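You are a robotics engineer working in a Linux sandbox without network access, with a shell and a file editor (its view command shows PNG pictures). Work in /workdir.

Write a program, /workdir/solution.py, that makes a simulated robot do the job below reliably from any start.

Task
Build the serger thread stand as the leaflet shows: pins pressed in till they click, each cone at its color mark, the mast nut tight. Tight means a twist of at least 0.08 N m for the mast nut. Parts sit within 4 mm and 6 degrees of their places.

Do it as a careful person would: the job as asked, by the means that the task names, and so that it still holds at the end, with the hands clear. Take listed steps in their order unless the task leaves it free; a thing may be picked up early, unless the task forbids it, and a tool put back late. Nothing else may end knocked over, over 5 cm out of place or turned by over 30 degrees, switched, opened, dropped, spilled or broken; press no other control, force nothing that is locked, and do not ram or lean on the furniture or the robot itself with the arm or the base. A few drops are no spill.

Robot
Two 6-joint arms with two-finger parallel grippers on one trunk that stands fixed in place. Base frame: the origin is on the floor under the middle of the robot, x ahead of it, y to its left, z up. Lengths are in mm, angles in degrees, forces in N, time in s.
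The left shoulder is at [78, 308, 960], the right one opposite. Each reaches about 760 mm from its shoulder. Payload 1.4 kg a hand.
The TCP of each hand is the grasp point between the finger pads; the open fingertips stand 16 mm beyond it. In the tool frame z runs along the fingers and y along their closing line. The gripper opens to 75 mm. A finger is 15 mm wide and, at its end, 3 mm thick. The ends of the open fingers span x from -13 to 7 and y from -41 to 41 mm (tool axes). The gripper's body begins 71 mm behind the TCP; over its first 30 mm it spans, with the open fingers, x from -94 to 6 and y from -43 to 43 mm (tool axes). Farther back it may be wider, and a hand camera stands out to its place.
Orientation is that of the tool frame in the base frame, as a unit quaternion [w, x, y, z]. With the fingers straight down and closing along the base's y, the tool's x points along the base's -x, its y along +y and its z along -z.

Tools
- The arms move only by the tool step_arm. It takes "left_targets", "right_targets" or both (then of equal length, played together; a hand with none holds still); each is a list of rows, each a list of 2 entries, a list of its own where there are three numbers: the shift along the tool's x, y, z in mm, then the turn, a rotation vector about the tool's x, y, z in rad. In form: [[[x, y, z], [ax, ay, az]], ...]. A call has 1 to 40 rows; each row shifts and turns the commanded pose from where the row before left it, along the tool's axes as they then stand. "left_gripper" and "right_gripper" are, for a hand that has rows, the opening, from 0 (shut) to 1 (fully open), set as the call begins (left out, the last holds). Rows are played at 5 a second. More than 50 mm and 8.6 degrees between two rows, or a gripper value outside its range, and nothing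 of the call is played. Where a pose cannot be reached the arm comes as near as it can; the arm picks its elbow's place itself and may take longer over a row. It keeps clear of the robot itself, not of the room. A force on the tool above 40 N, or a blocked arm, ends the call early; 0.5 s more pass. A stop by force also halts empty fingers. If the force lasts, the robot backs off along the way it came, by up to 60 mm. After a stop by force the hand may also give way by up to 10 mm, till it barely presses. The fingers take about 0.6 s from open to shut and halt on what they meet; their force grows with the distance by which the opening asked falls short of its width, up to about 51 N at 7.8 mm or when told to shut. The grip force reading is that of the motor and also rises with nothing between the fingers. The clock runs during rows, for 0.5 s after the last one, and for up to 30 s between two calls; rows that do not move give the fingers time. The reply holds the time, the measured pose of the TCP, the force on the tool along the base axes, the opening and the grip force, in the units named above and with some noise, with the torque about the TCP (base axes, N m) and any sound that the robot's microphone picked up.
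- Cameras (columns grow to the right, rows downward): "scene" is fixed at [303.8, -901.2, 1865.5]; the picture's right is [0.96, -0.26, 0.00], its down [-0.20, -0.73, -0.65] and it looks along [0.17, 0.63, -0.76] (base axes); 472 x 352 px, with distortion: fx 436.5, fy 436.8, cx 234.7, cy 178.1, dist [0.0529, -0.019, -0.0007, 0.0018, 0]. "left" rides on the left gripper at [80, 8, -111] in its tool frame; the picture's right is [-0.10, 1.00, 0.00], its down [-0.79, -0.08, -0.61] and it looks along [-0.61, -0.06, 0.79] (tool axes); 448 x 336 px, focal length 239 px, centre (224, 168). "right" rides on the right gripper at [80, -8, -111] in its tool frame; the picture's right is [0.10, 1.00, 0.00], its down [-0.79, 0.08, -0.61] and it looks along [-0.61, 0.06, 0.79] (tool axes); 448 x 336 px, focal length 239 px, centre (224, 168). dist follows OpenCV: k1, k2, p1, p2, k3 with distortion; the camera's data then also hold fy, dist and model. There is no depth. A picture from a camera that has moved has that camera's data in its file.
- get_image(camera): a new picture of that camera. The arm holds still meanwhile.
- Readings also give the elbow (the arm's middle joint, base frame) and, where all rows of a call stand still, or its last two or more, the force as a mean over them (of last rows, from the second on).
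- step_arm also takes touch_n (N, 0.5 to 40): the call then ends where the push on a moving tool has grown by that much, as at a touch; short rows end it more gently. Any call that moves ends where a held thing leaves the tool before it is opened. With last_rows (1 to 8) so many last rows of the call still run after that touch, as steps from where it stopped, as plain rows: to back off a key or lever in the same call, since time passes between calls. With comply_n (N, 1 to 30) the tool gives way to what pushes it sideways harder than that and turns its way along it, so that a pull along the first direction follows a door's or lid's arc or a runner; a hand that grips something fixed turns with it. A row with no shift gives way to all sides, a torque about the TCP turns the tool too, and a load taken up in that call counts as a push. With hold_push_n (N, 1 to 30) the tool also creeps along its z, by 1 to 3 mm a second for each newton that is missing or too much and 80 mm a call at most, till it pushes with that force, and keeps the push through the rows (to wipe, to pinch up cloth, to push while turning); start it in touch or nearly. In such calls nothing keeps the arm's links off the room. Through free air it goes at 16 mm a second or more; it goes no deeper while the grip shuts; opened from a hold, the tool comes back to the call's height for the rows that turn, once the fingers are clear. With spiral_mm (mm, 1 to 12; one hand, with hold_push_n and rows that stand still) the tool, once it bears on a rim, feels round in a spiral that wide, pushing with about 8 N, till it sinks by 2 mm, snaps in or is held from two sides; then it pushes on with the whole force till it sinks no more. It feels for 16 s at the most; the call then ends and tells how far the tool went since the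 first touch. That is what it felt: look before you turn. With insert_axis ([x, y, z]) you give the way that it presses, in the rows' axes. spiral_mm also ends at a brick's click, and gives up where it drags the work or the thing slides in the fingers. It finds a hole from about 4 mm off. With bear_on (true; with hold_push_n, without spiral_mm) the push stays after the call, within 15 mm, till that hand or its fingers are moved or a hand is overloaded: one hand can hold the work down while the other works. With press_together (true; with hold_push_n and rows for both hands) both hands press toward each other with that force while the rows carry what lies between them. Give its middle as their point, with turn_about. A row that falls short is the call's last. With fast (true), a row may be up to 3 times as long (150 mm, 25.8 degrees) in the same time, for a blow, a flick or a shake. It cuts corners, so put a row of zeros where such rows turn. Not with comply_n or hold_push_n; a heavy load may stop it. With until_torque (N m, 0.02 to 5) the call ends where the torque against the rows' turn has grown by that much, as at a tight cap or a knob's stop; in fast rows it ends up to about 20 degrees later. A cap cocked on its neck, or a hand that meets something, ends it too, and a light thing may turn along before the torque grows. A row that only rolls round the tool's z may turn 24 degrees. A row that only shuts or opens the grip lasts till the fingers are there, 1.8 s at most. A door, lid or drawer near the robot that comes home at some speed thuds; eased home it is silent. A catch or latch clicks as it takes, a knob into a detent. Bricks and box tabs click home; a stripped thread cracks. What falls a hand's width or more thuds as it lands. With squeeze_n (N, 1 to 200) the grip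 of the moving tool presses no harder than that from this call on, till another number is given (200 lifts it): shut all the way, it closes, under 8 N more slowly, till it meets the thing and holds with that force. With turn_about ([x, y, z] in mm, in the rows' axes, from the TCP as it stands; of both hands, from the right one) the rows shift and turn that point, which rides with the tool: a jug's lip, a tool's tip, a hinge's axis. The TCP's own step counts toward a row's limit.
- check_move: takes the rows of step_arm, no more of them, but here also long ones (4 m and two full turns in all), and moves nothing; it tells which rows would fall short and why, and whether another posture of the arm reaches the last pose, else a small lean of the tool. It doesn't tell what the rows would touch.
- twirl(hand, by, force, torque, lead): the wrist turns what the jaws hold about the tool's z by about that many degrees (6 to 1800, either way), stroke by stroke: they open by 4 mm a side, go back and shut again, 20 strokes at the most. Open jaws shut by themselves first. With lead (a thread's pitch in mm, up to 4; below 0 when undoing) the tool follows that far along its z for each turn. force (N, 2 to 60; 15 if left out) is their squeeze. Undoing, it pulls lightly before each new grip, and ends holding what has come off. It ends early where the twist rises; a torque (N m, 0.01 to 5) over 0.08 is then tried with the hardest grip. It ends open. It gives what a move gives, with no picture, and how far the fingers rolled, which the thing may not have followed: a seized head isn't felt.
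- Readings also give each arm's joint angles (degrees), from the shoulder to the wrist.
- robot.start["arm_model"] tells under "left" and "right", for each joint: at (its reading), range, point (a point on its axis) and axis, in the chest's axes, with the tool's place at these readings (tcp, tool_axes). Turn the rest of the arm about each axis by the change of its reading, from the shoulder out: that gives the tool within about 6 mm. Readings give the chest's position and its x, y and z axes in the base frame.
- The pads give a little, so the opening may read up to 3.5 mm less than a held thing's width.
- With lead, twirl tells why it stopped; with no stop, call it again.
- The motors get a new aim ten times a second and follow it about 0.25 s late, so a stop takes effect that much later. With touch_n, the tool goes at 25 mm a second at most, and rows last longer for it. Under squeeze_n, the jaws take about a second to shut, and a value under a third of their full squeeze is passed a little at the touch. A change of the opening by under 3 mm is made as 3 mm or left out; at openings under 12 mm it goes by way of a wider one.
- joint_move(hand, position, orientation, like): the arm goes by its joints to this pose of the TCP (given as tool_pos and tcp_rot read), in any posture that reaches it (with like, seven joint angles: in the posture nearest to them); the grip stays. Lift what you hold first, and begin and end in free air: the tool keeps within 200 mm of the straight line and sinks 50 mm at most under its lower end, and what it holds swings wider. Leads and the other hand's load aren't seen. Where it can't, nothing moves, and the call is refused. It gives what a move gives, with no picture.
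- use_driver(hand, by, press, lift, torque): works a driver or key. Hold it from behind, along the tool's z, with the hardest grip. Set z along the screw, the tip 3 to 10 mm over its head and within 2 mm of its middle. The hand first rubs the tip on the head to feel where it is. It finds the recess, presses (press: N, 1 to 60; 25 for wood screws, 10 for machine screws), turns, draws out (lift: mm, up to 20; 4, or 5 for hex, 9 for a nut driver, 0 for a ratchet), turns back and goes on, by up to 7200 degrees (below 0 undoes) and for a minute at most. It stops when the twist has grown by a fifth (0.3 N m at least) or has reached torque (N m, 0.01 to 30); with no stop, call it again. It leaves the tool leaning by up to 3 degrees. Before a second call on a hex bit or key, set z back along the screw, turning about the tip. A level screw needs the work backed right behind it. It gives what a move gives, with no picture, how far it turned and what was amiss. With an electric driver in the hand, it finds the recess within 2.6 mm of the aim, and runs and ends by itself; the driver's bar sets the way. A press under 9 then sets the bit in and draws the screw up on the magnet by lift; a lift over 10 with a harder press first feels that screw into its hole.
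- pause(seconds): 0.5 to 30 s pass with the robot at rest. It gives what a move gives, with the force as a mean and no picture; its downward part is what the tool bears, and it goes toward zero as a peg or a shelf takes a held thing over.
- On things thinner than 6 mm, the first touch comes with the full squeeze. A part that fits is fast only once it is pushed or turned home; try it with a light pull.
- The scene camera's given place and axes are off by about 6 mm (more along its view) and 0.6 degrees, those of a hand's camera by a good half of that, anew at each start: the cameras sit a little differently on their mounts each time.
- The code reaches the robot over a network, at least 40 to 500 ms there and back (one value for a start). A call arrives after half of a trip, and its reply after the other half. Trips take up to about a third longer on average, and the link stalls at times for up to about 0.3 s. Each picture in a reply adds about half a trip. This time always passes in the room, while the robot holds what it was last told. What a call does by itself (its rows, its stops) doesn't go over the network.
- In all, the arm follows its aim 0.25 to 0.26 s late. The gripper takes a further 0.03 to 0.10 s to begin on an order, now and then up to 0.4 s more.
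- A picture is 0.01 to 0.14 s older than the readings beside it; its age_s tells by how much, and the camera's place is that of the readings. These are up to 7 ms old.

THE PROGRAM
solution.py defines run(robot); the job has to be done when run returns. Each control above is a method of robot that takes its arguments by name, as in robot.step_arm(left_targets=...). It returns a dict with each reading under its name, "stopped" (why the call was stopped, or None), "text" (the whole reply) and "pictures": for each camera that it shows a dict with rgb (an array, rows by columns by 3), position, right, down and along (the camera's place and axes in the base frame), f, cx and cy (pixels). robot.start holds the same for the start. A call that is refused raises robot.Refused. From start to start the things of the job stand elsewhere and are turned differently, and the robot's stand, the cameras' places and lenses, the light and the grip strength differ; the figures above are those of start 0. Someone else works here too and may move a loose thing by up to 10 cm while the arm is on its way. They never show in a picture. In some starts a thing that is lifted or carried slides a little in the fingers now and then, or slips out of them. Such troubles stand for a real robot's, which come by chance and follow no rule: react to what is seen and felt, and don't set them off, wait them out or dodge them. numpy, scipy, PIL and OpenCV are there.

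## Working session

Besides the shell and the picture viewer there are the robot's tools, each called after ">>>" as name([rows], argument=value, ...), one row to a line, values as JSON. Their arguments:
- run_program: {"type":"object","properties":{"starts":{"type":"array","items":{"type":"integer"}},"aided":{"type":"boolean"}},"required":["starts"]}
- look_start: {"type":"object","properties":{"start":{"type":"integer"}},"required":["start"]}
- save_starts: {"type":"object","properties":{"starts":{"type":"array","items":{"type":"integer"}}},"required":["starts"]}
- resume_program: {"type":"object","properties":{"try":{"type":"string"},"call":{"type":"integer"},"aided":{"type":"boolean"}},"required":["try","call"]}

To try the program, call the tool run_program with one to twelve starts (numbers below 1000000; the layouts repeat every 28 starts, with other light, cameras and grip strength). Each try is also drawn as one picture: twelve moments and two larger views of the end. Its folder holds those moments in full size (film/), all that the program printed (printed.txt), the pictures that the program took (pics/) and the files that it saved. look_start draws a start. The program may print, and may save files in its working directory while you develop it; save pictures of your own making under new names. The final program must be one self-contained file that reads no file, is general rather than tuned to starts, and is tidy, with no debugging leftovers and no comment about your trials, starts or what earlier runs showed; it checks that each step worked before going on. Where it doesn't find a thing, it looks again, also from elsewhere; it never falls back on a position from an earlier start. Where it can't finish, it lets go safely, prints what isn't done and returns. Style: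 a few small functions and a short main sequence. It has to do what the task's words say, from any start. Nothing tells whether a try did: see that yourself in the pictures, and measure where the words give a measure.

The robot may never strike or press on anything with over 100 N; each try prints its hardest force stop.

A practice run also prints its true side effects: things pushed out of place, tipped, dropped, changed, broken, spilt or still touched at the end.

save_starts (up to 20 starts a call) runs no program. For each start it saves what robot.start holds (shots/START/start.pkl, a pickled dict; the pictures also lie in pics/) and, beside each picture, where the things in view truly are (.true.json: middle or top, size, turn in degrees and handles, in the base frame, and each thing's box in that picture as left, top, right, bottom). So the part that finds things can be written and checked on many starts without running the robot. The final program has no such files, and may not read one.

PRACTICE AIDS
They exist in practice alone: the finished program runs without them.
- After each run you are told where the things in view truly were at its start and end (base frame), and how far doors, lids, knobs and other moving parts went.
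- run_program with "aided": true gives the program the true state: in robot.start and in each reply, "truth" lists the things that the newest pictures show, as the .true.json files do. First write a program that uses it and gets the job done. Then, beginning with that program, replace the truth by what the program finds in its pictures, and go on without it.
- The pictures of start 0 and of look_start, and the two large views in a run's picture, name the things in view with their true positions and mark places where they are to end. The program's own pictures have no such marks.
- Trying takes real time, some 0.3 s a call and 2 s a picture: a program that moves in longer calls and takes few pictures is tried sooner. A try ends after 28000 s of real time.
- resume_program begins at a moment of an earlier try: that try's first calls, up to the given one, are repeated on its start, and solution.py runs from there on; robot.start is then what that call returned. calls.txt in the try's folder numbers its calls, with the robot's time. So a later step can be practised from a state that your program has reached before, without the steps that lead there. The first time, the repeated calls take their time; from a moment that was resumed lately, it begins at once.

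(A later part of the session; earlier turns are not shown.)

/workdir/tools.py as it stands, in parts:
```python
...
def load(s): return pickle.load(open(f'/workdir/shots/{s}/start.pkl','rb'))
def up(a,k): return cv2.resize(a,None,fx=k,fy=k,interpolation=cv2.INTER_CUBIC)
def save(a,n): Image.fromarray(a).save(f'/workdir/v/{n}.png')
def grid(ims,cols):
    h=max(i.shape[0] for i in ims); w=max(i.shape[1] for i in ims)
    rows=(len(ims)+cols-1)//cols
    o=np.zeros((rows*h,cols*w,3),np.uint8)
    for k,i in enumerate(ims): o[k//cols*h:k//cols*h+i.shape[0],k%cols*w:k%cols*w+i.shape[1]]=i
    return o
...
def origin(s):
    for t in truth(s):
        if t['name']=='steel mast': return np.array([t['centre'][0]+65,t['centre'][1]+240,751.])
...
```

View /workdir/v/a.png

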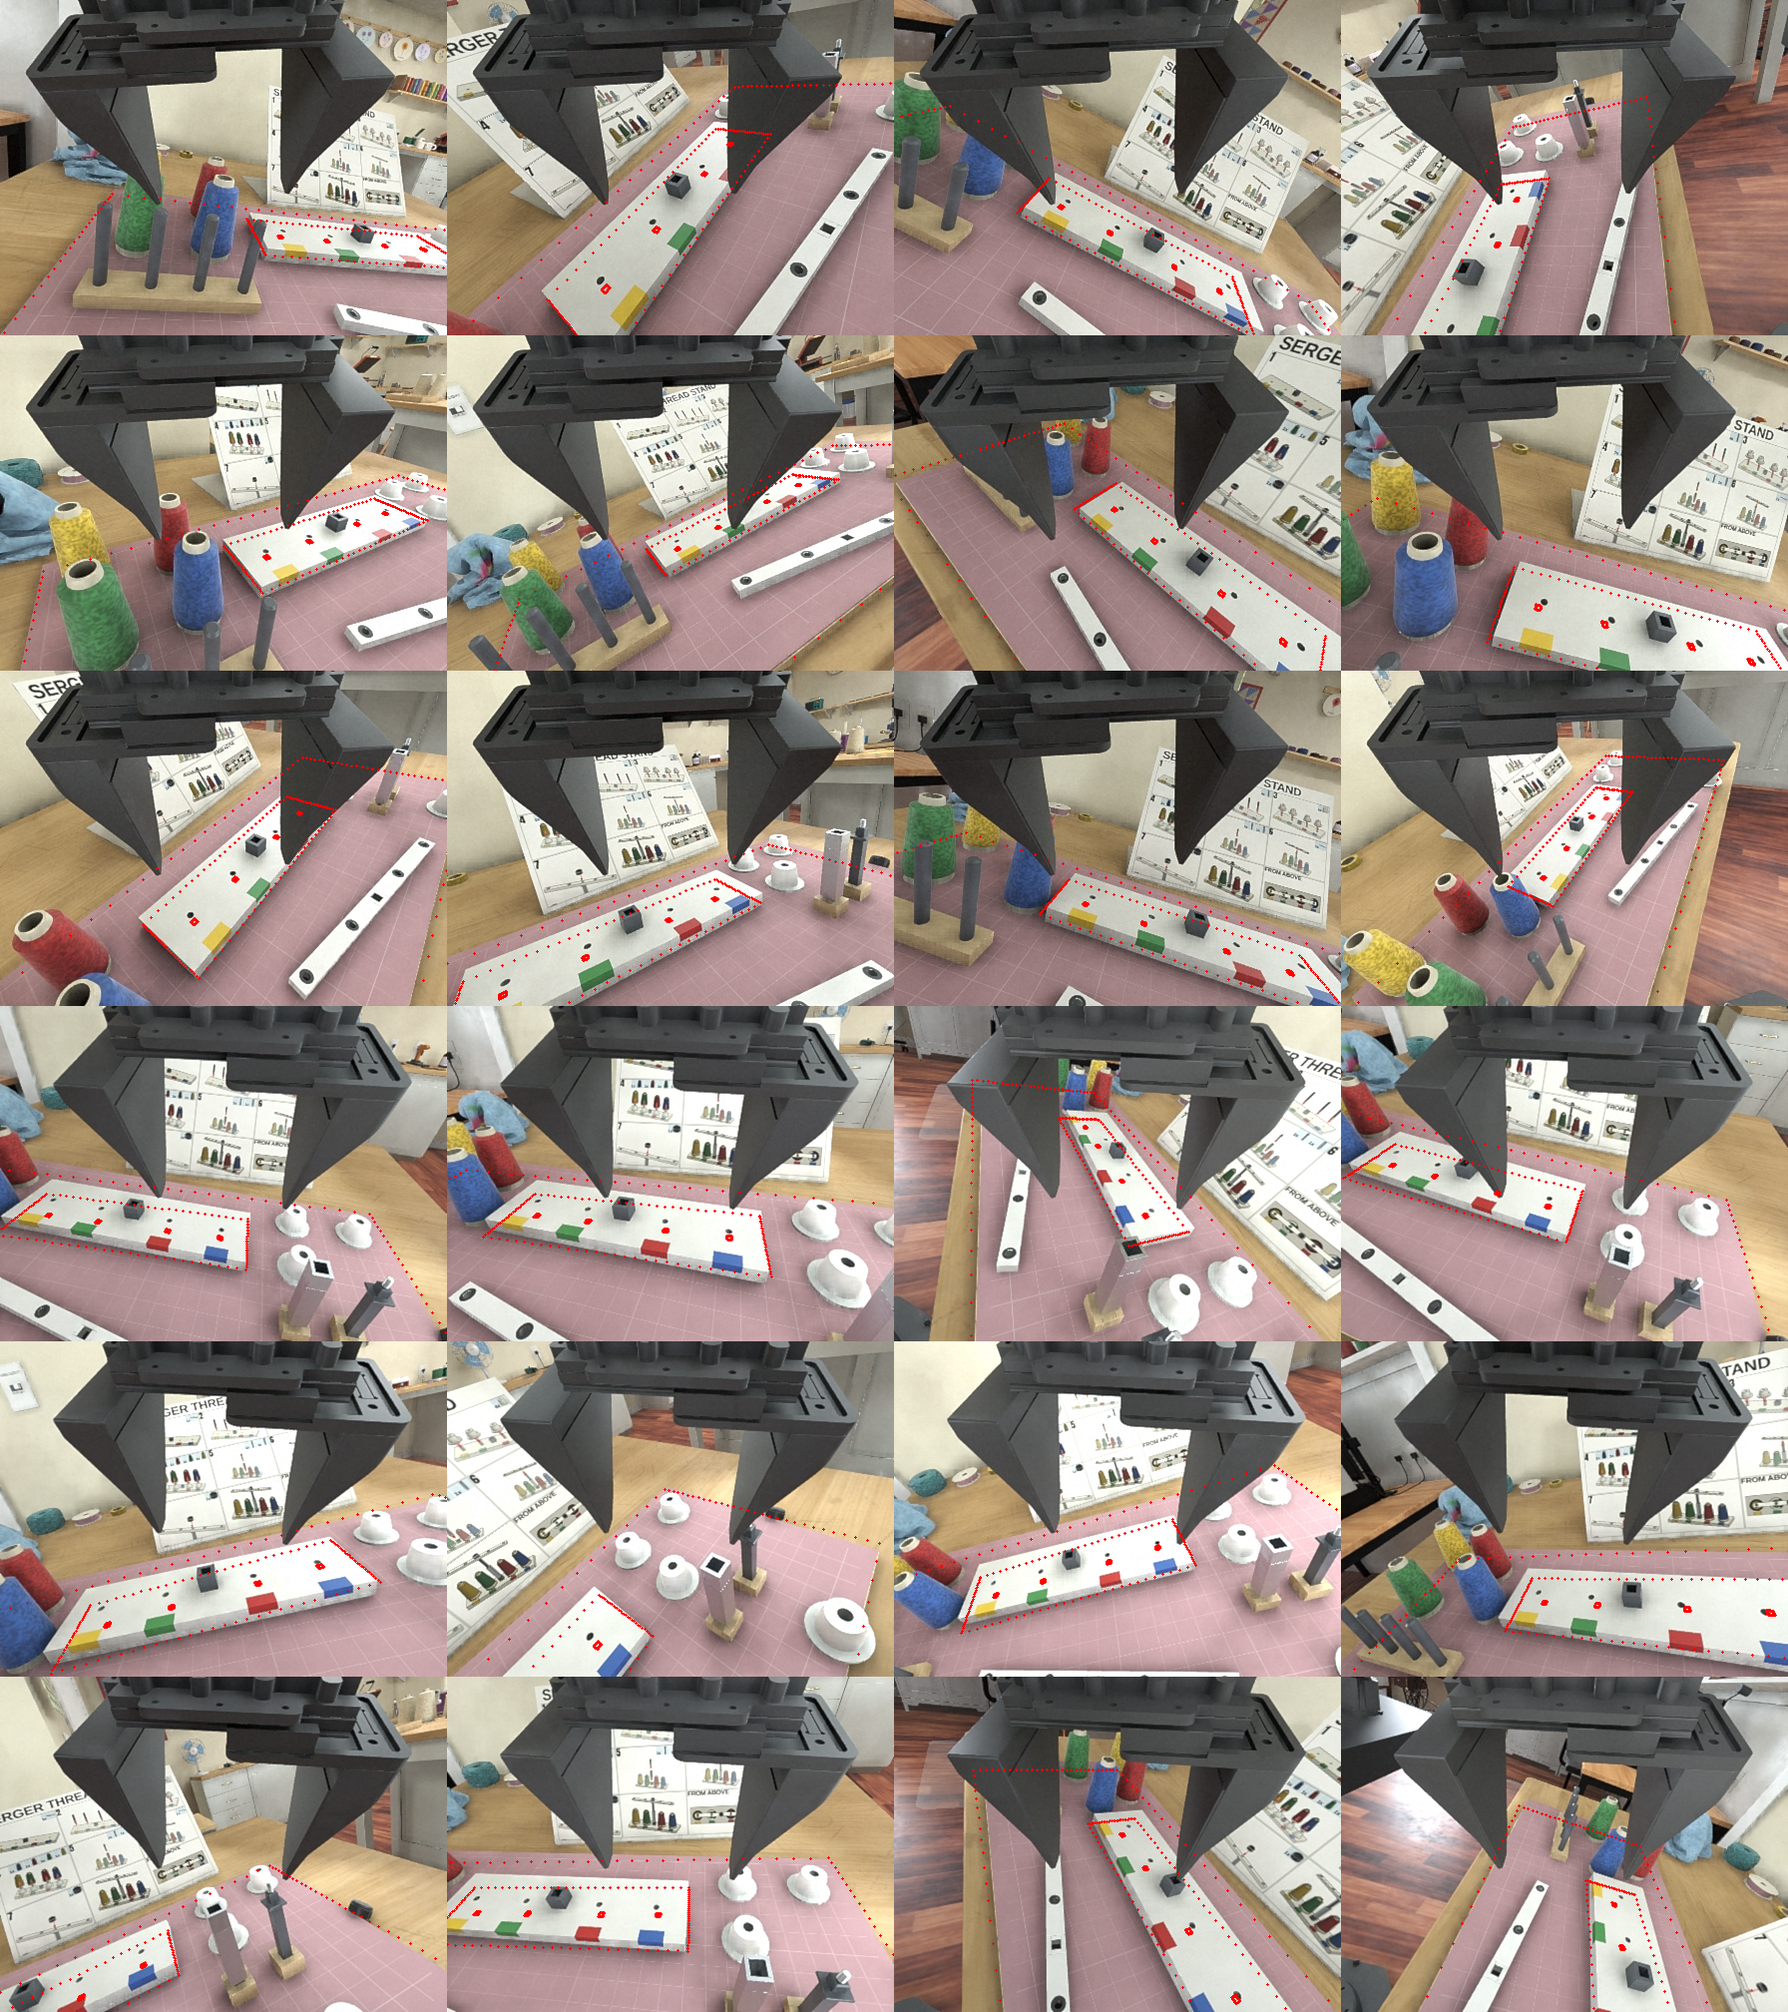

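```bash
cd /workdir; python3 -c "
from tools import *
L=pickle.load(open('runs/005_start0/log.pkl','rb'))
g=lambda i:L[i][4]['pictures'][L[i][0]]['rgb'][::-1,::-1]
save(grid([up(g(39)[150:],4),up(g(21)[150:],4)],1),'a')
"
```

```text
(no output)
```

View /workdir/v/a.png

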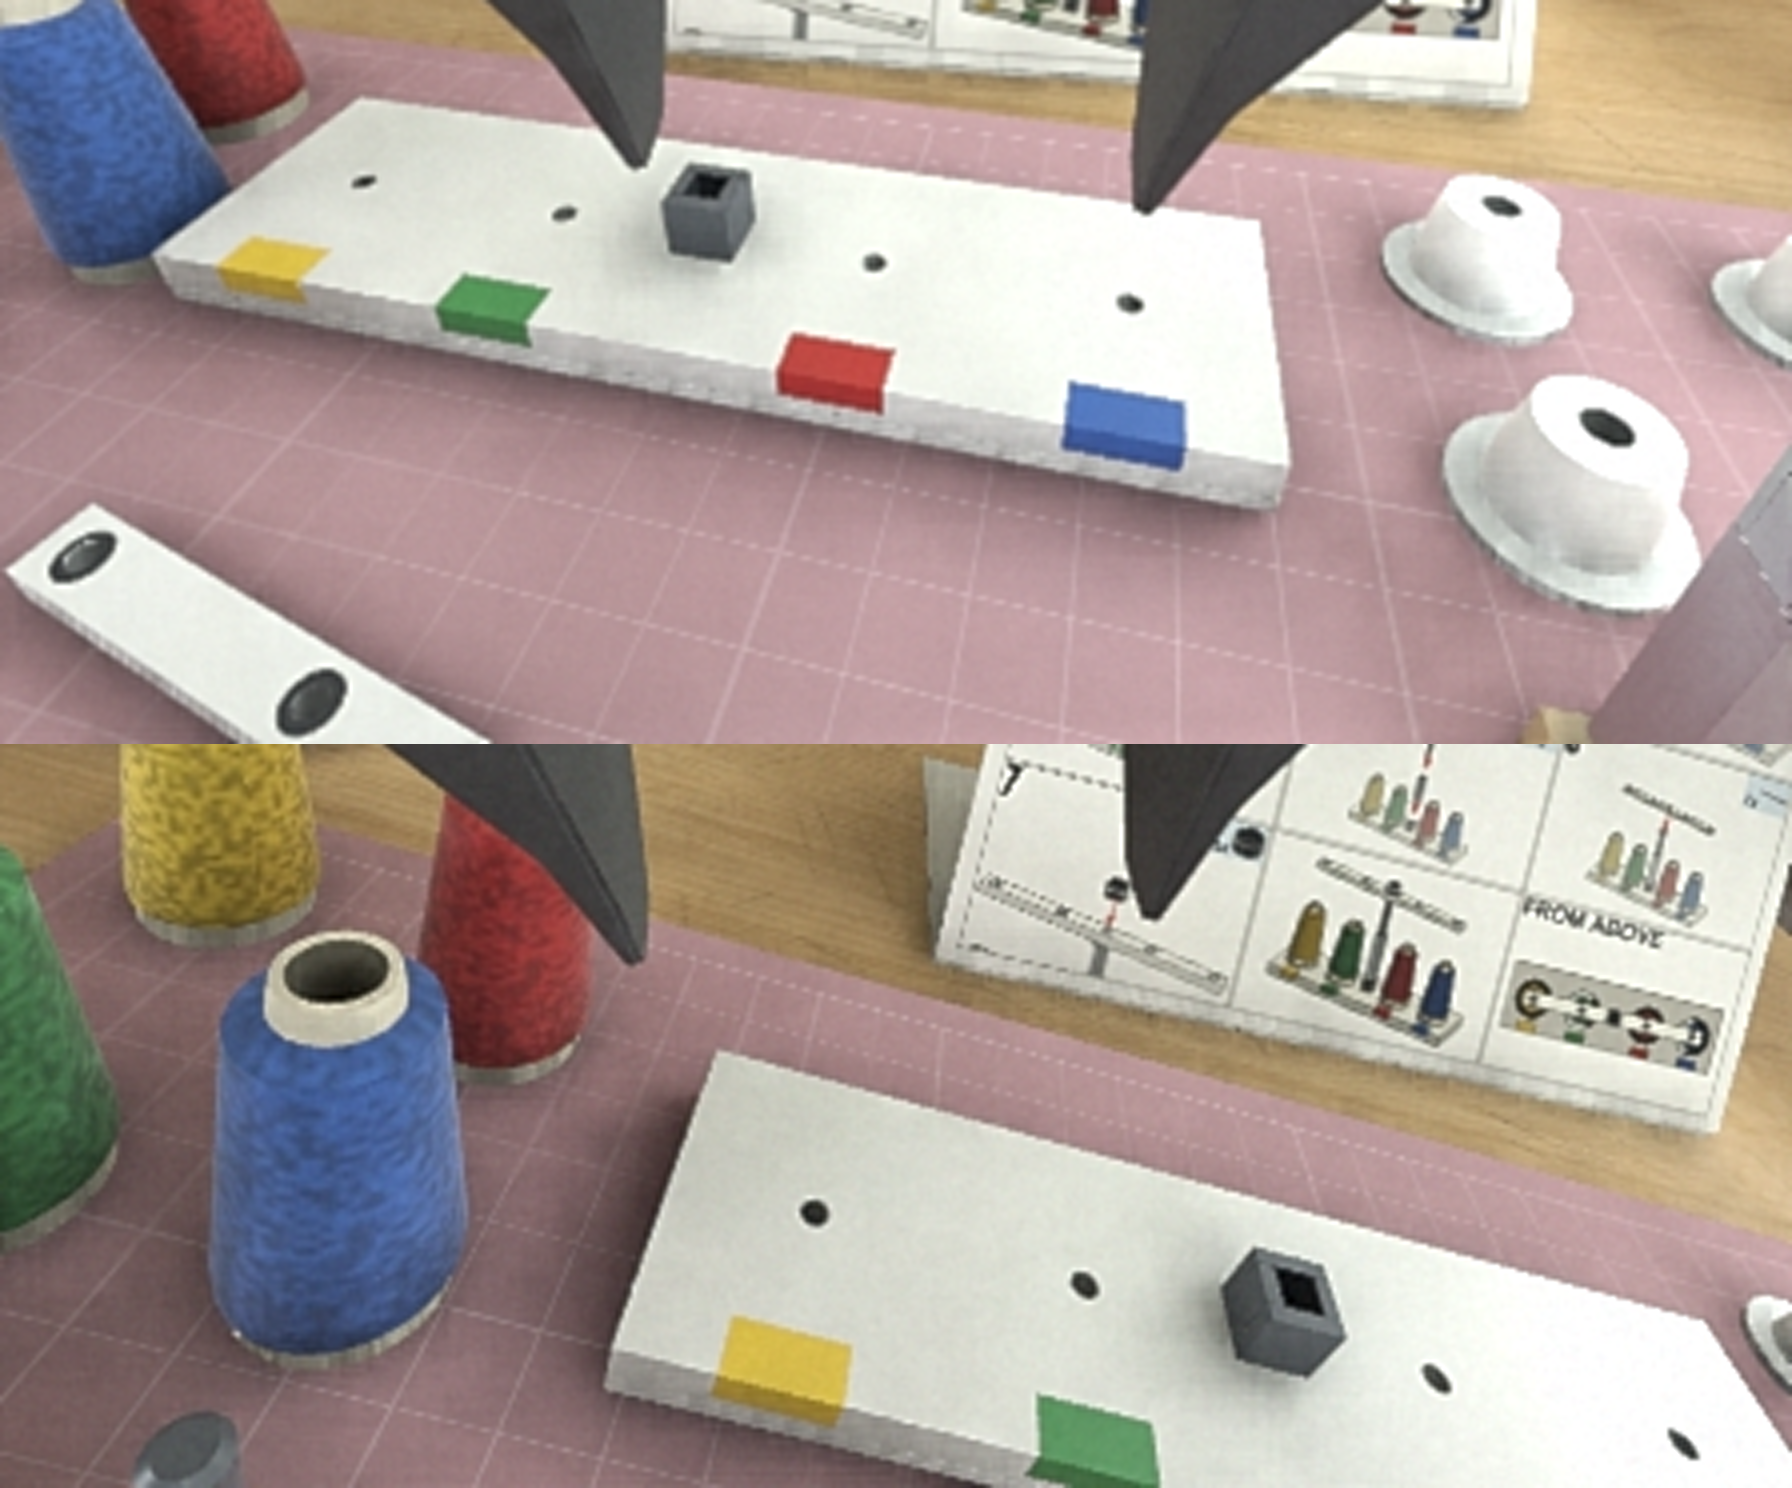

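```bash
cd /workdir; cat > vis.py <<'E'
import numpy as np, cv2
from scipy.spatial import ConvexHull
from scipy.spatial.transform import Rotation as Rot
F=239.1; C=np.array([223.5,167.5])
def pose(p=(0,0,0),R=np.eye(3)):
    T=np.eye(4); T[:3,:3]=R; T[:3,3]=p; return T
def twist(x): return pose(x[:3],Rot.from_rotvec(x[3:]).as_matrix())
def untwist(T): return np.r_[T[:3,3],Rot.from_matrix(T[:3,:3]).as_rotvec()]
inv=np.linalg.inv
def at(T,P): return np.asarray(P)@T[:3,:3].T+T[:3,3]
class Solid:
    def __init__(s,V,step=3.):
        V=np.asarray(V,float); h=ConvexHull(V); s.V=V[h.vertices]
        s.planes=h.equations[np.unique(h.equations.round(4),axis=0,return_index=True)[1]]
        out=[]
        for i,nb in enumerate(h.neighbors):
            for k,j in enumerate(nb):
                n1,n2=h.equations[i,:3],h.equations[j,:3]
                if j<i or n1@n2>.99999: continue
                a,b=V[np.delete(h.simplices[i],k)]; L=np.linalg.norm(b-a)
                if L<.3: continue
                m=max(1,round(L/step))
                out+=[np.r_[a+(b-a)*(t+.5)/m,(b-a)/m,n1,n2] for t in range(m)]
        s.E=np.array(out)
def box(x0,x1,y0,y1,z0,z1,step=3.): return Solid([(x,y,z) for x in(x0,x1) for y in(y0,y1) for z in(z0,z1)],step)
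def sq(w,z0,z1,x=0,y=0,step=2.): return box(x-w/2,x+w/2,y-w/2,y+w/2,z0,z1,step)
def rnd(prof,x=0,y=0,n=32,step=3.):
    a=np.arange(n)*2*np.pi/n
    return Solid([(x+r*np.cos(t),y+r*np.sin(t),z) for r,z in prof for t in a],step)
def cam_pose(c):
    return pose(c['position'],Rot.from_matrix(np.array([c['right'],c['down'],c['along']]).T).as_matrix())
def pix(Q): return Q[...,:2]/Q[...,2:]*F+C
def hidden(eye,P,solids,m=-.25):
    out=np.zeros(len(P),bool)
    for s in solids:
        a=s.planes[:,:3]@eye+s.planes[:,3]-m; b=P@s.planes[:,:3].T+s.planes[:,3]-m
        t=a/(a-b+1e-12)
        lo=np.where(a>0,np.where(b>0,2,t),0).max(1); hi=np.where((a<=0)&(b>0),t,1).min(1)
        out|=lo<hi
    return out
def samples(solids,T,blockers=()):
    """T: model -> camera"""
    eye=inv(T)[:3,3]; E=np.vstack([s.E for s in solids]); ids=np.arange(len(E))
    d=eye-E[:,:3]; d/=np.linalg.norm(d,axis=1)[:,None]
    f1=(d*E[:,6:9]).sum(1); f2=(d*E[:,9:]).sum(1); crease=(E[:,6:9]*E[:,9:]).sum(1)<.85
    k=(f1*f2<0)|(crease&(np.minimum(f1,f2)>0))
    Q=at(T,E[:,:3]); k&=Q[:,2]>25
    uv=pix(Q); k&=(abs(uv-C)<C-4).all(1)
    ids=ids[k]; ids=ids[~hidden(eye,E[ids,:3],solids)]
    for S,Tb,m in blockers:
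        W=inv(Tb); ids=ids[~hidden(W[:3,3],at(W,Q[ids]),S,m)]
    t=pix(at(T,E[ids,:3]+E[ids,3:6]))-uv[ids]; L=np.linalg.norm(t,axis=1)+1e-9
    return ids,E[ids,:3],uv[ids],np.c_[t[:,1],-t[:,0]]/L[:,None],np.minimum(L/2.5,1)
def look(img,uv):
    return cv2.remap(img,uv[...,0].astype(np.float32),uv[...,1].astype(np.float32),cv2.INTER_LINEAR,borderMode=cv2.BORDER_REPLICATE)
class View:
    def __init__(s,rgb):
        s.rgb=rgb; g=cv2.GaussianBlur(rgb.astype(np.float32),(0,0),.7)
        s.gx=cv2.Sobel(g,-1,1,0,scale=1/8); s.gy=cv2.Sobel(g,-1,0,1,scale=1/8)
        s.dirs=None
    def edges(s,uv,n,r):
        o=np.arange(-r-.5,r+.6,.5); p=uv[:,None]+o[None,:,None]*n[:,None]
        gx,gy=look(s.gx,p),look(s.gy,p); a=n[:,0,None,None]; b=n[:,1,None,None]
        g=np.linalg.norm(gx*a+gy*b,axis=2); h=np.linalg.norm(gy*a-gx*b,axis=2)
        m=g[:,1:-1]; peak=(m>=g[:,:-2])&(m>g[:,2:])&(m>1.5*h[:,1:-1])&(m>3.5)
        sc=peak*np.sqrt(m)*np.exp(-.5*(o[1:-1]/(.6*r))**2); j=sc.argmax(1); i=np.arange(len(j))
        l,c,rr=g[i,j],g[i,j+1],g[i,j+2]
        return o[j+1]+.25*(l-rr)/np.minimum(l-2*c+rr,-1e-6),np.where(sc[i,j]>0,np.minimum(c/14,1),0)
    def maps(s):
        if s.dirs is None:
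            s.dirs=[]
            for a in np.arange(8)*np.pi/8:
                c,d=np.cos(a),np.sin(a)
                g=np.linalg.norm(s.gx*c+s.gy*d,axis=2)-np.linalg.norm(s.gy*c-s.gx*d,axis=2)
                s.dirs.append(cv2.GaussianBlur(cv2.dilate(np.clip((g-2)/14,0,1).astype(np.float32),np.ones((2,2))),(0,0),1.))
            s.dirs=np.array(s.dirs)
        return s.dirs
def coarse(v,solids,T,blockers,rng=26):
    ids,P,uv,n,w=samples(solids,T,blockers)
    if len(P)<20: return T,0
    k=np.arange(len(P))[::max(1,len(P)//400)]; Q=at(T,P[k]); w=w[k]
    b=np.round(np.arctan2(n[k,1],n[k,0])/np.pi*8).astype(int)%8
    g=np.arange(-rng,rng+1,2)/F
    rv=np.array(np.meshgrid(g,g,np.radians(np.arange(-4,4.1,1.)))).reshape(3,-1).T
    Rs=Rot.from_rotvec(rv).as_matrix()
    u=np.round(pix(np.einsum('rij,nj->rni',Rs,Q))).astype(int)
    sc=(v.maps()[b,np.clip(u[...,1],0,335),np.clip(u[...,0],0,447)]*w).sum(1)/w.sum()
    j=sc.argmax(); return pose(R=Rs[j])@T,sc[j]
def jac(T,P,n):
    Q=at(T,P); z=Q[:,2:]
    g=np.c_[n*F/z,-(n*Q[:,:2]).sum(1,keepdims=True)*F/z**2]@T[:3,:3]
    return np.c_[g,np.cross(P,g)]
def refine(v,solids,T,blockers,radii=(5,4,3,2,2,1.5)):
    for r in radii:
        ids,P,uv,n,w=samples(solids,T,blockers)
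        if len(P)<20: return T,0,0,None
        d,c=v.edges(uv,n,r); J=jac(T,P,n); x=np.zeros(6)
        for _ in range(5):
            e=d-J@x; W=w*c/(1+(e/(.25*r))**2)**2
            H=J.T@(J*W[:,None])+np.diag([1e-3]*3+[10]*3); x=np.linalg.solve(H,J.T@(W*d))
        T=T@twist(x)
    e=d-J@x; ok=(abs(e)<.7)&(c>0)
    return T,(w*ok).sum()/w.sum(),np.sqrt((W*e*e).sum()/W.sum()),H
def draw(rgb,items,k=2,flip=True):
    im=cv2.resize(rgb,None,fx=k,fy=k,interpolation=cv2.INTER_CUBIC)
    for solids,T,bl,col in items:
        for u,vv in (samples(solids,T,bl)[2]+.5)*k-.5: cv2.circle(im,(int(round(u*16)),int(round(vv*16))),10,col,-1,cv2.LINE_AA,4)
    return np.ascontiguousarray(im[::-1,::-1]) if flip else im
E
cat > model0.py <<'E'
from vis import *
PAR=dict(bx0=-5,bx1=95,by=180,bz=16,hx=45,h1=56,h2=138,hr=4,mw=15,mx=13,mz=5,sw=24,sz=36,si=12,
   rx=-70,rw=15,ry0=205,ry1=387,rz=14,mbx=-65,mbw=14,mby=14,mbz=16)
def board(p=PAR,mat=True):
    p=type('o',(),p)
    S=[box(p.bx0,p.bx1,-p.by,p.by,0,p.bz),sq(p.sw,p.bz,p.sz,p.hx),sq(p.si,p.sz,p.sz+.1,p.hx)]
    for y in(-p.h2,-p.h1,p.h1,p.h2):
        S+=[rnd([(p.hr,p.bz),(p.hr,p.bz+.1)],p.hx,y,n=16),box(p.bx0-.1,p.mx,y-p.mw,y+p.mw,p.mz,p.bz+.1)]
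    S+=[box(p.rx-p.rw,p.rx+p.rw,p.ry0,p.ry1,0,p.rz)]+[box(p.mbx-p.mbw,p.mbx+p.mbw,y-p.mby,y+p.mby,0,p.mbz) for y in(-240,-300)]
    if mat: S+=[box(-175,175,-420,420,-.1,0,step=8)]
    return S
def finger(sgn,op):
    y=op/2
    return Solid([(x,sgn*(y+b),z) for x,b,z in [(6,0,16),(6,3,16),(-8,0,16),(-8,3,16),(8,0,-72),(8,28,-62),(8,28,-100),(-70,0,-72),(-70,25,-72),(8,0,-100)]])
def grip(op): return [finger(1,op),finger(-1,op),box(-94,10,-45,45,-160,-66)]
def tool_pose(r,h):
    w,x,y,z=r[h+'_tcp_rot']; return pose(r[h+'_tool_pos'],Rot.from_quat([x,y,z,w]).as_matrix())
E
cat > t1.py <<'E'
from tools import *; from model0 import *
import time
B=board(); G=grip(75)
L=pickle.load(open('runs/005_start0/log.pkl','rb')); O=pose(origin(0)); ims=[]
for l in L[::6]:
    h=l[0]; c=l[4]['pictures'][h]; Tc=cam_pose(c); Tt=tool_pose(l[4],h); v=View(c['rgb'])
    bl=[(G,inv(Tc)@Tt,3)]
    t=time.time()
    T,sc=coarse(v,B,inv(Tc)@O,bl); t1=time.time(); T,f,e,H=refine(v,B,T,bl)
    print(h,round(sc,2),round(f,2),round(e,2),t1-t,time.time()-t1)
    ims.append(draw(c['rgb'],[(B,T,bl,(255,0,0)),(G,bl[0][1],[],(0,255,0))]))
save(grid(ims[:4],2),'a');save(grid(ims[6:10],2),'b')
E
python3 t1.py
```

```text
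Traceback (most recent call last):
  File "/workdir/t1.py", line 6, in <module>
    h=l[0]; c=l[4]['pictures'][h]; Tc=cam_pose(c); Tt=tool_pose(l[4],h); v=View(c['rgb'])
                                                      ~~~~~~~~~^^^^^^^^
  File "/workdir/model0.py", line 17, in tool_pose
    w,x,y,z=r[h+'_tcp_rot']; return pose(r[h+'_tool_pos'],Rot.from_quat([x,y,z,w]).as_matrix())
            ~^^^^^^^^^^^^^^
KeyError: 'left_tcp_rot'
```

View /workdir/v/a.png

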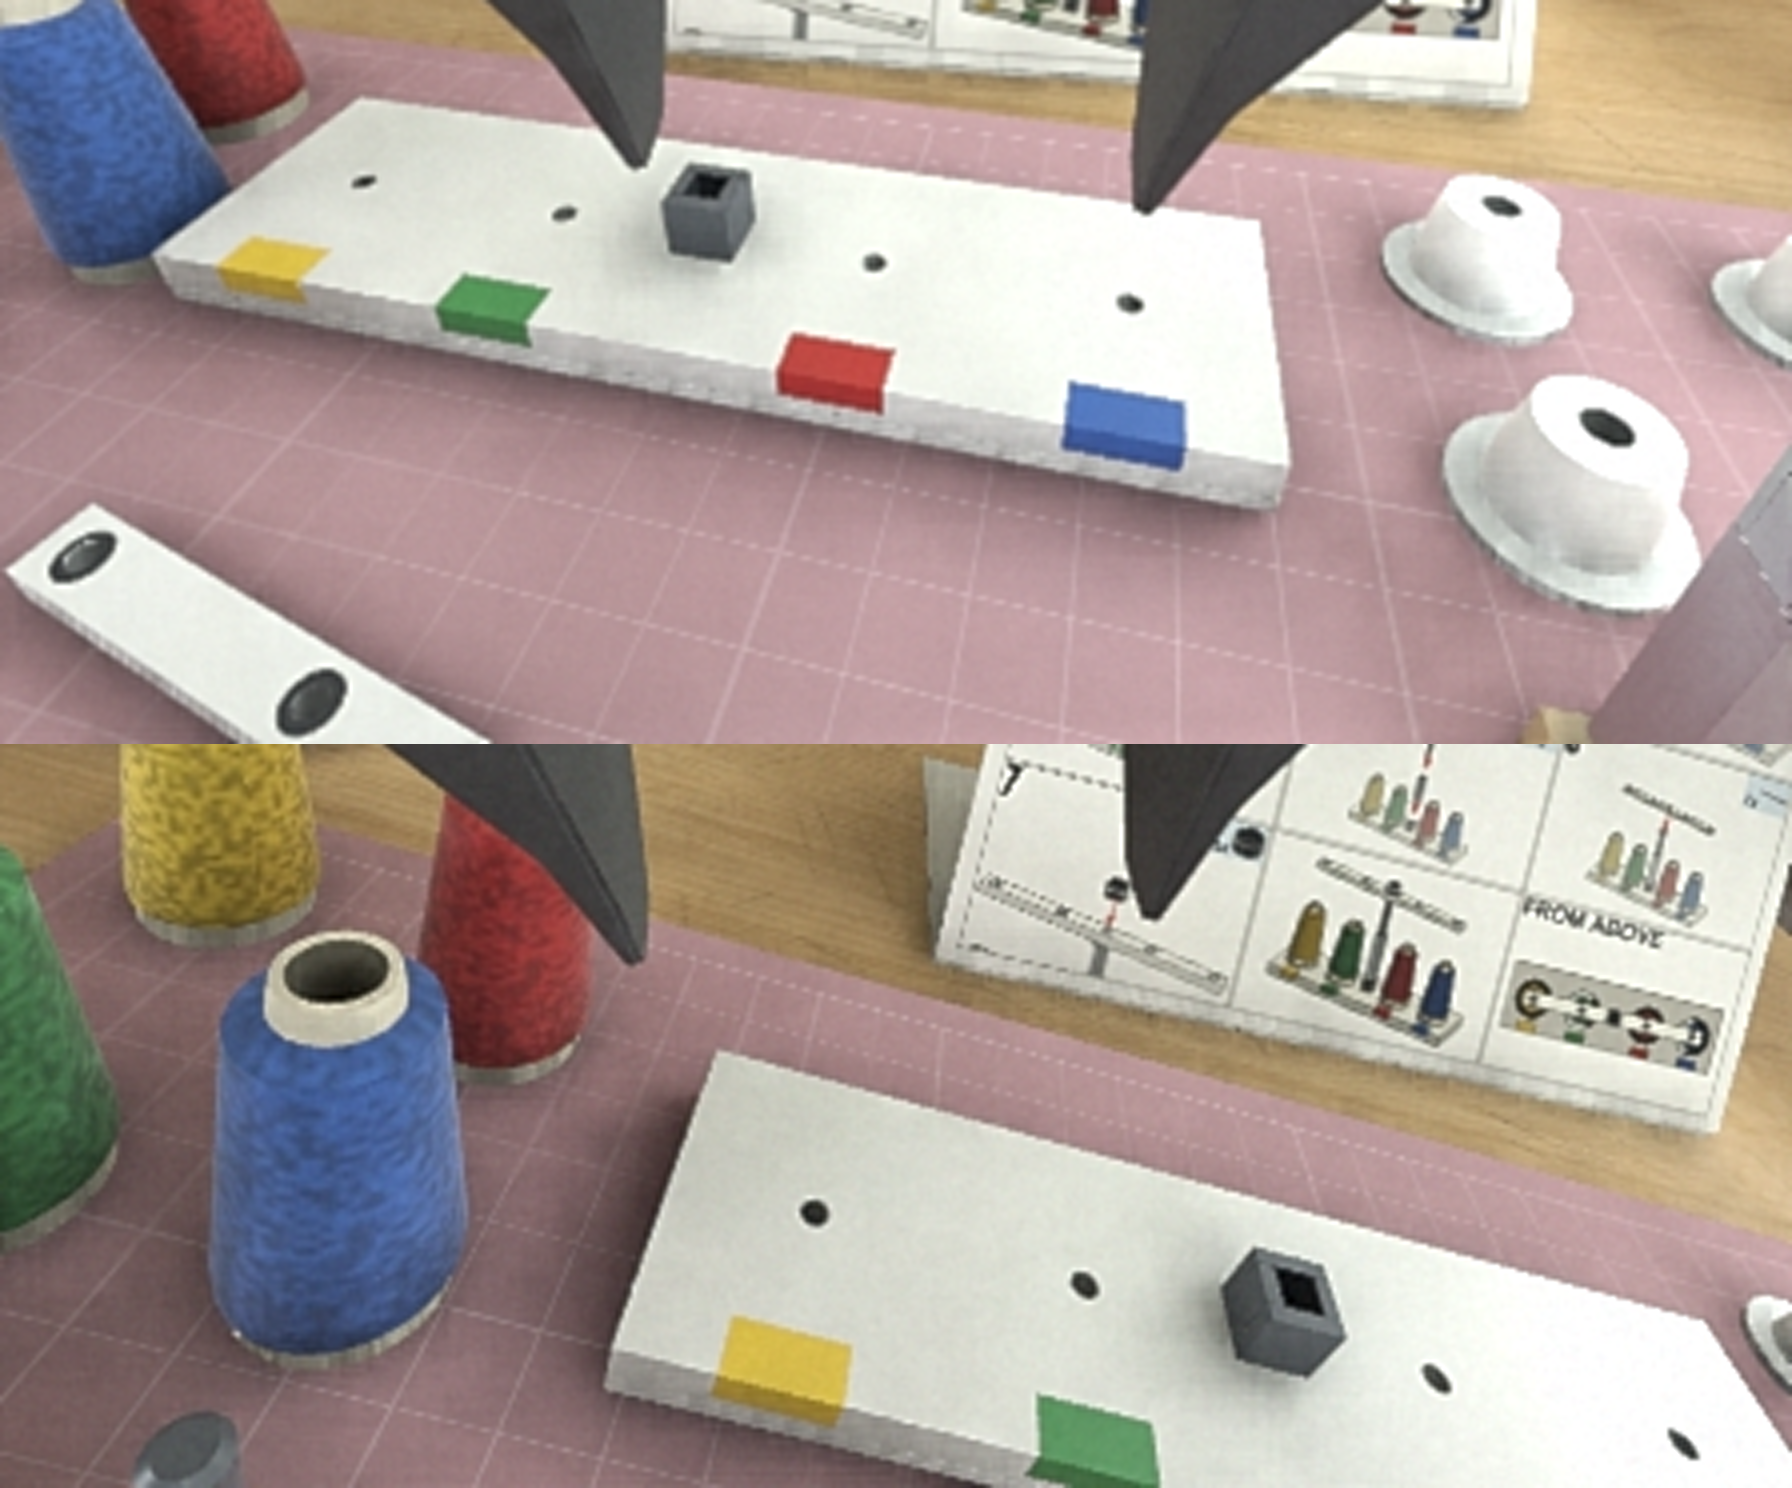

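```bash
cd /workdir; python3 -c "
from tools import *; from model0 import *
np.set_printoptions(precision=2,suppress=True)
L=pickle.load(open('runs/005_start0/log.pkl','rb')); print({k:v for k,v in L[0][4].items() if k not in('pictures','truth')})
for h in('left','right'):
  X=[]
  for s in range(28):
    d=load(s); x=untwist(inv(tool_pose(d,h))@cam_pose(d['pictures'][h])); x[3:]=np.degrees(x[3:]); X.append(x)
  X=np.array(X); print(X[:6]); print(X.mean(0),X.std(0))
ims=[load(s)['pictures']['left']['rgb'] for s in range(12)]
save(grid(ims,4),'a')
"
```

```text
{'stopped': None, 'text': 'taken', 'taken': ''}
[[  81.14    7.74 -109.98  -28.55  -31.36   91.64]
 [  81.73    7.69 -109.99  -28.43  -31.38   91.85]
 [  81.17    7.92 -110.15  -28.39  -31.39   91.75]
 [  81.37    7.81 -110.03  -28.37  -31.39   91.78]
 [  81.34    8.   -110.19  -28.4   -31.41   91.69]
 [  81.4     7.74 -110.2   -28.44  -31.47   91.81]]
[  81.3     7.79 -110.09  -28.44  -31.37   91.76] [0.17 0.17 0.17 0.06 0.06 0.06]
[[  80.5    -9.52 -112.56  -30.65  -27.71   80.96]
 [  80.91   -9.26 -112.41  -30.55  -27.68   81.15]
 [  80.9    -9.23 -112.06  -30.56  -27.83   81.05]
 [  80.6    -9.5  -112.26  -30.52  -27.68   81.2 ]
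 [  80.52   -9.13 -112.    -30.47  -27.86   80.98]
 [  78.26   -9.29 -108.95  -30.59  -27.85   81.15]]
[  80.79   -9.37 -112.12  -30.57  -27.73   81.08] [0.66 0.17 0.71 0.08 0.08 0.07]
```

View /workdir/v/a.png

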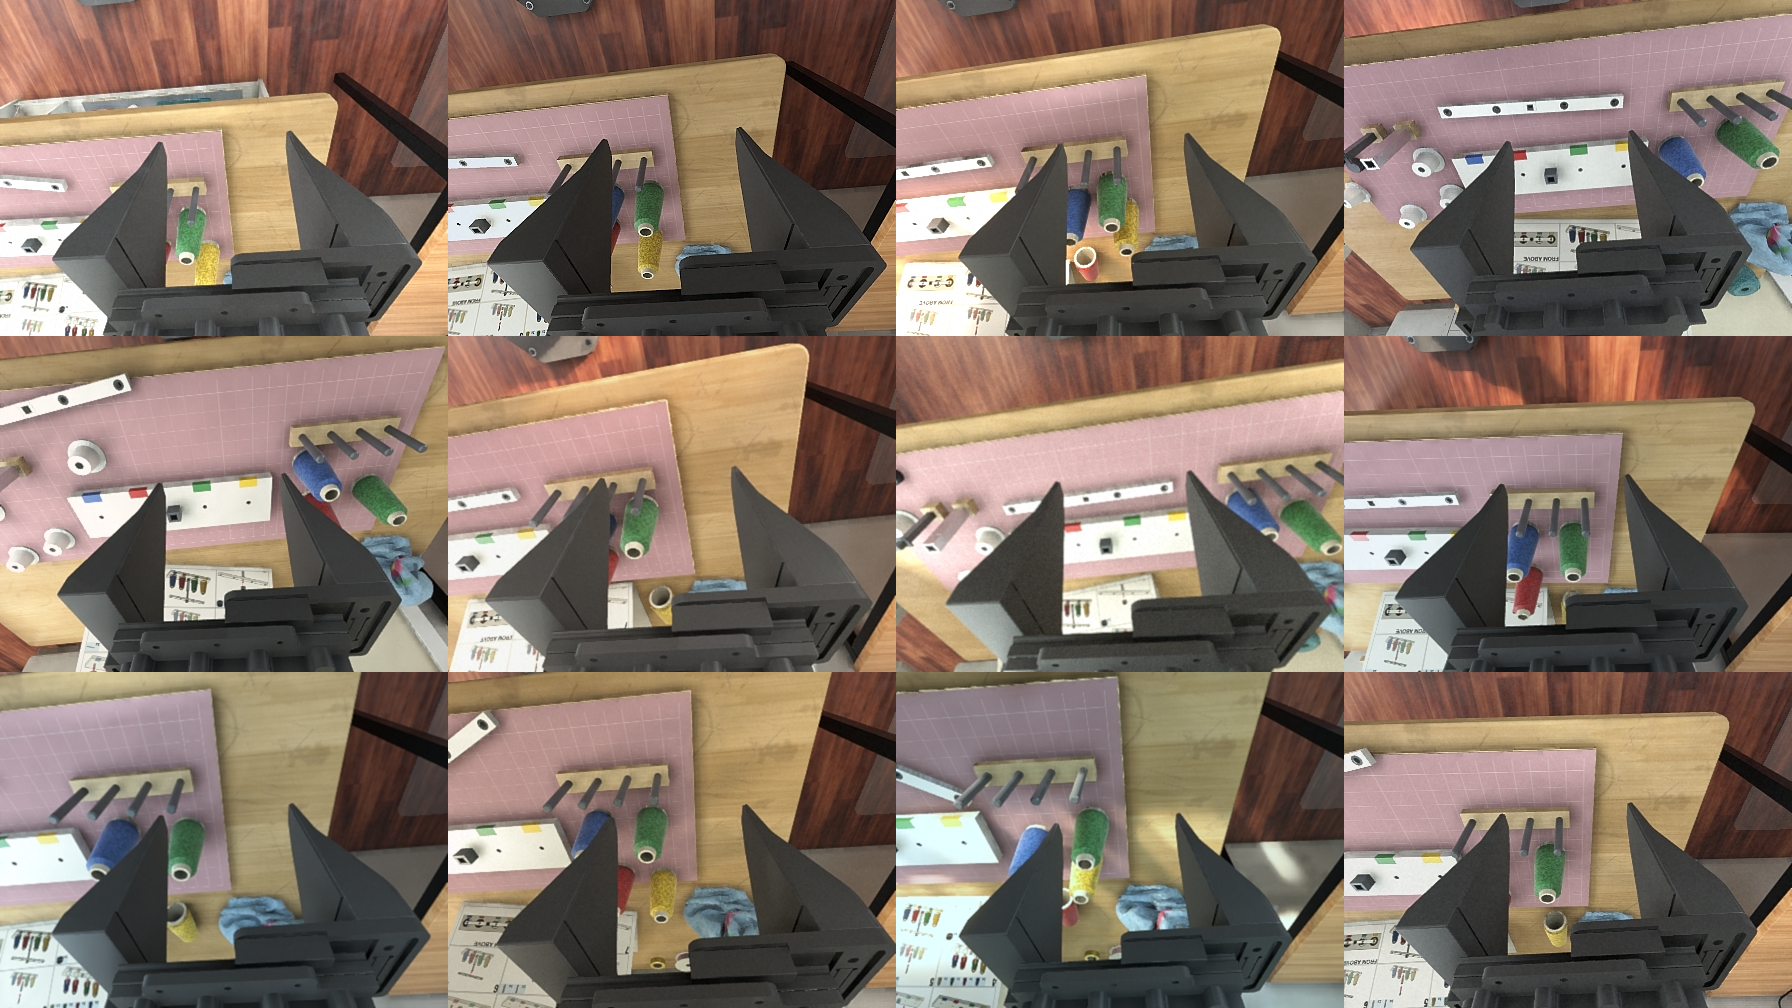

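```bash
cd /workdir; cat >> model0.py <<'E'
MOUNT={'left':twist(np.r_[81.3,7.79,-110.09,np.radians([-28.44,-31.37,91.76])]),'right':twist(np.r_[80.75,-9.37,-112.25,np.radians([-30.57,-27.73,81.08])])}
E
sed -i 's/Tt=tool_pose(l\[4\],h)/Tt=Tc@inv(MOUNT[h])/' t1.py; python3 t1.py
```

```text
left 0.58 0.49 0.2 0.4177403450012207 0.029964447021484375
left 0.67 0.5 0.16 0.2845785617828369 0.02971482276916504
left 0.76 0.54 0.19 0.2643442153930664 0.0285341739654541
left 0.62 0.6 0.15 0.2567121982574463 0.02867269515991211
left 0.75 0.49 0.19 0.2251431941986084 0.028747081756591797
left 0.62 0.5 0.16 0.24448537826538086 0.02769637107849121
right 0.72 0.46 0.26 0.26822519302368164 0.027858257293701172
right 0.74 0.48 0.22 0.2549598217010498 0.03386211395263672
right 0.66 0.52 0.16 0.2870066165924072 0.02685689926147461
right 0.72 0.49 0.22 0.31006598472595215 0.030462980270385742
right 0.67 0.46 0.24 0.310640811920166 0.023789405822753906
right 0.75 0.48 0.2 0.24570107460021973 0.03123784065246582
```

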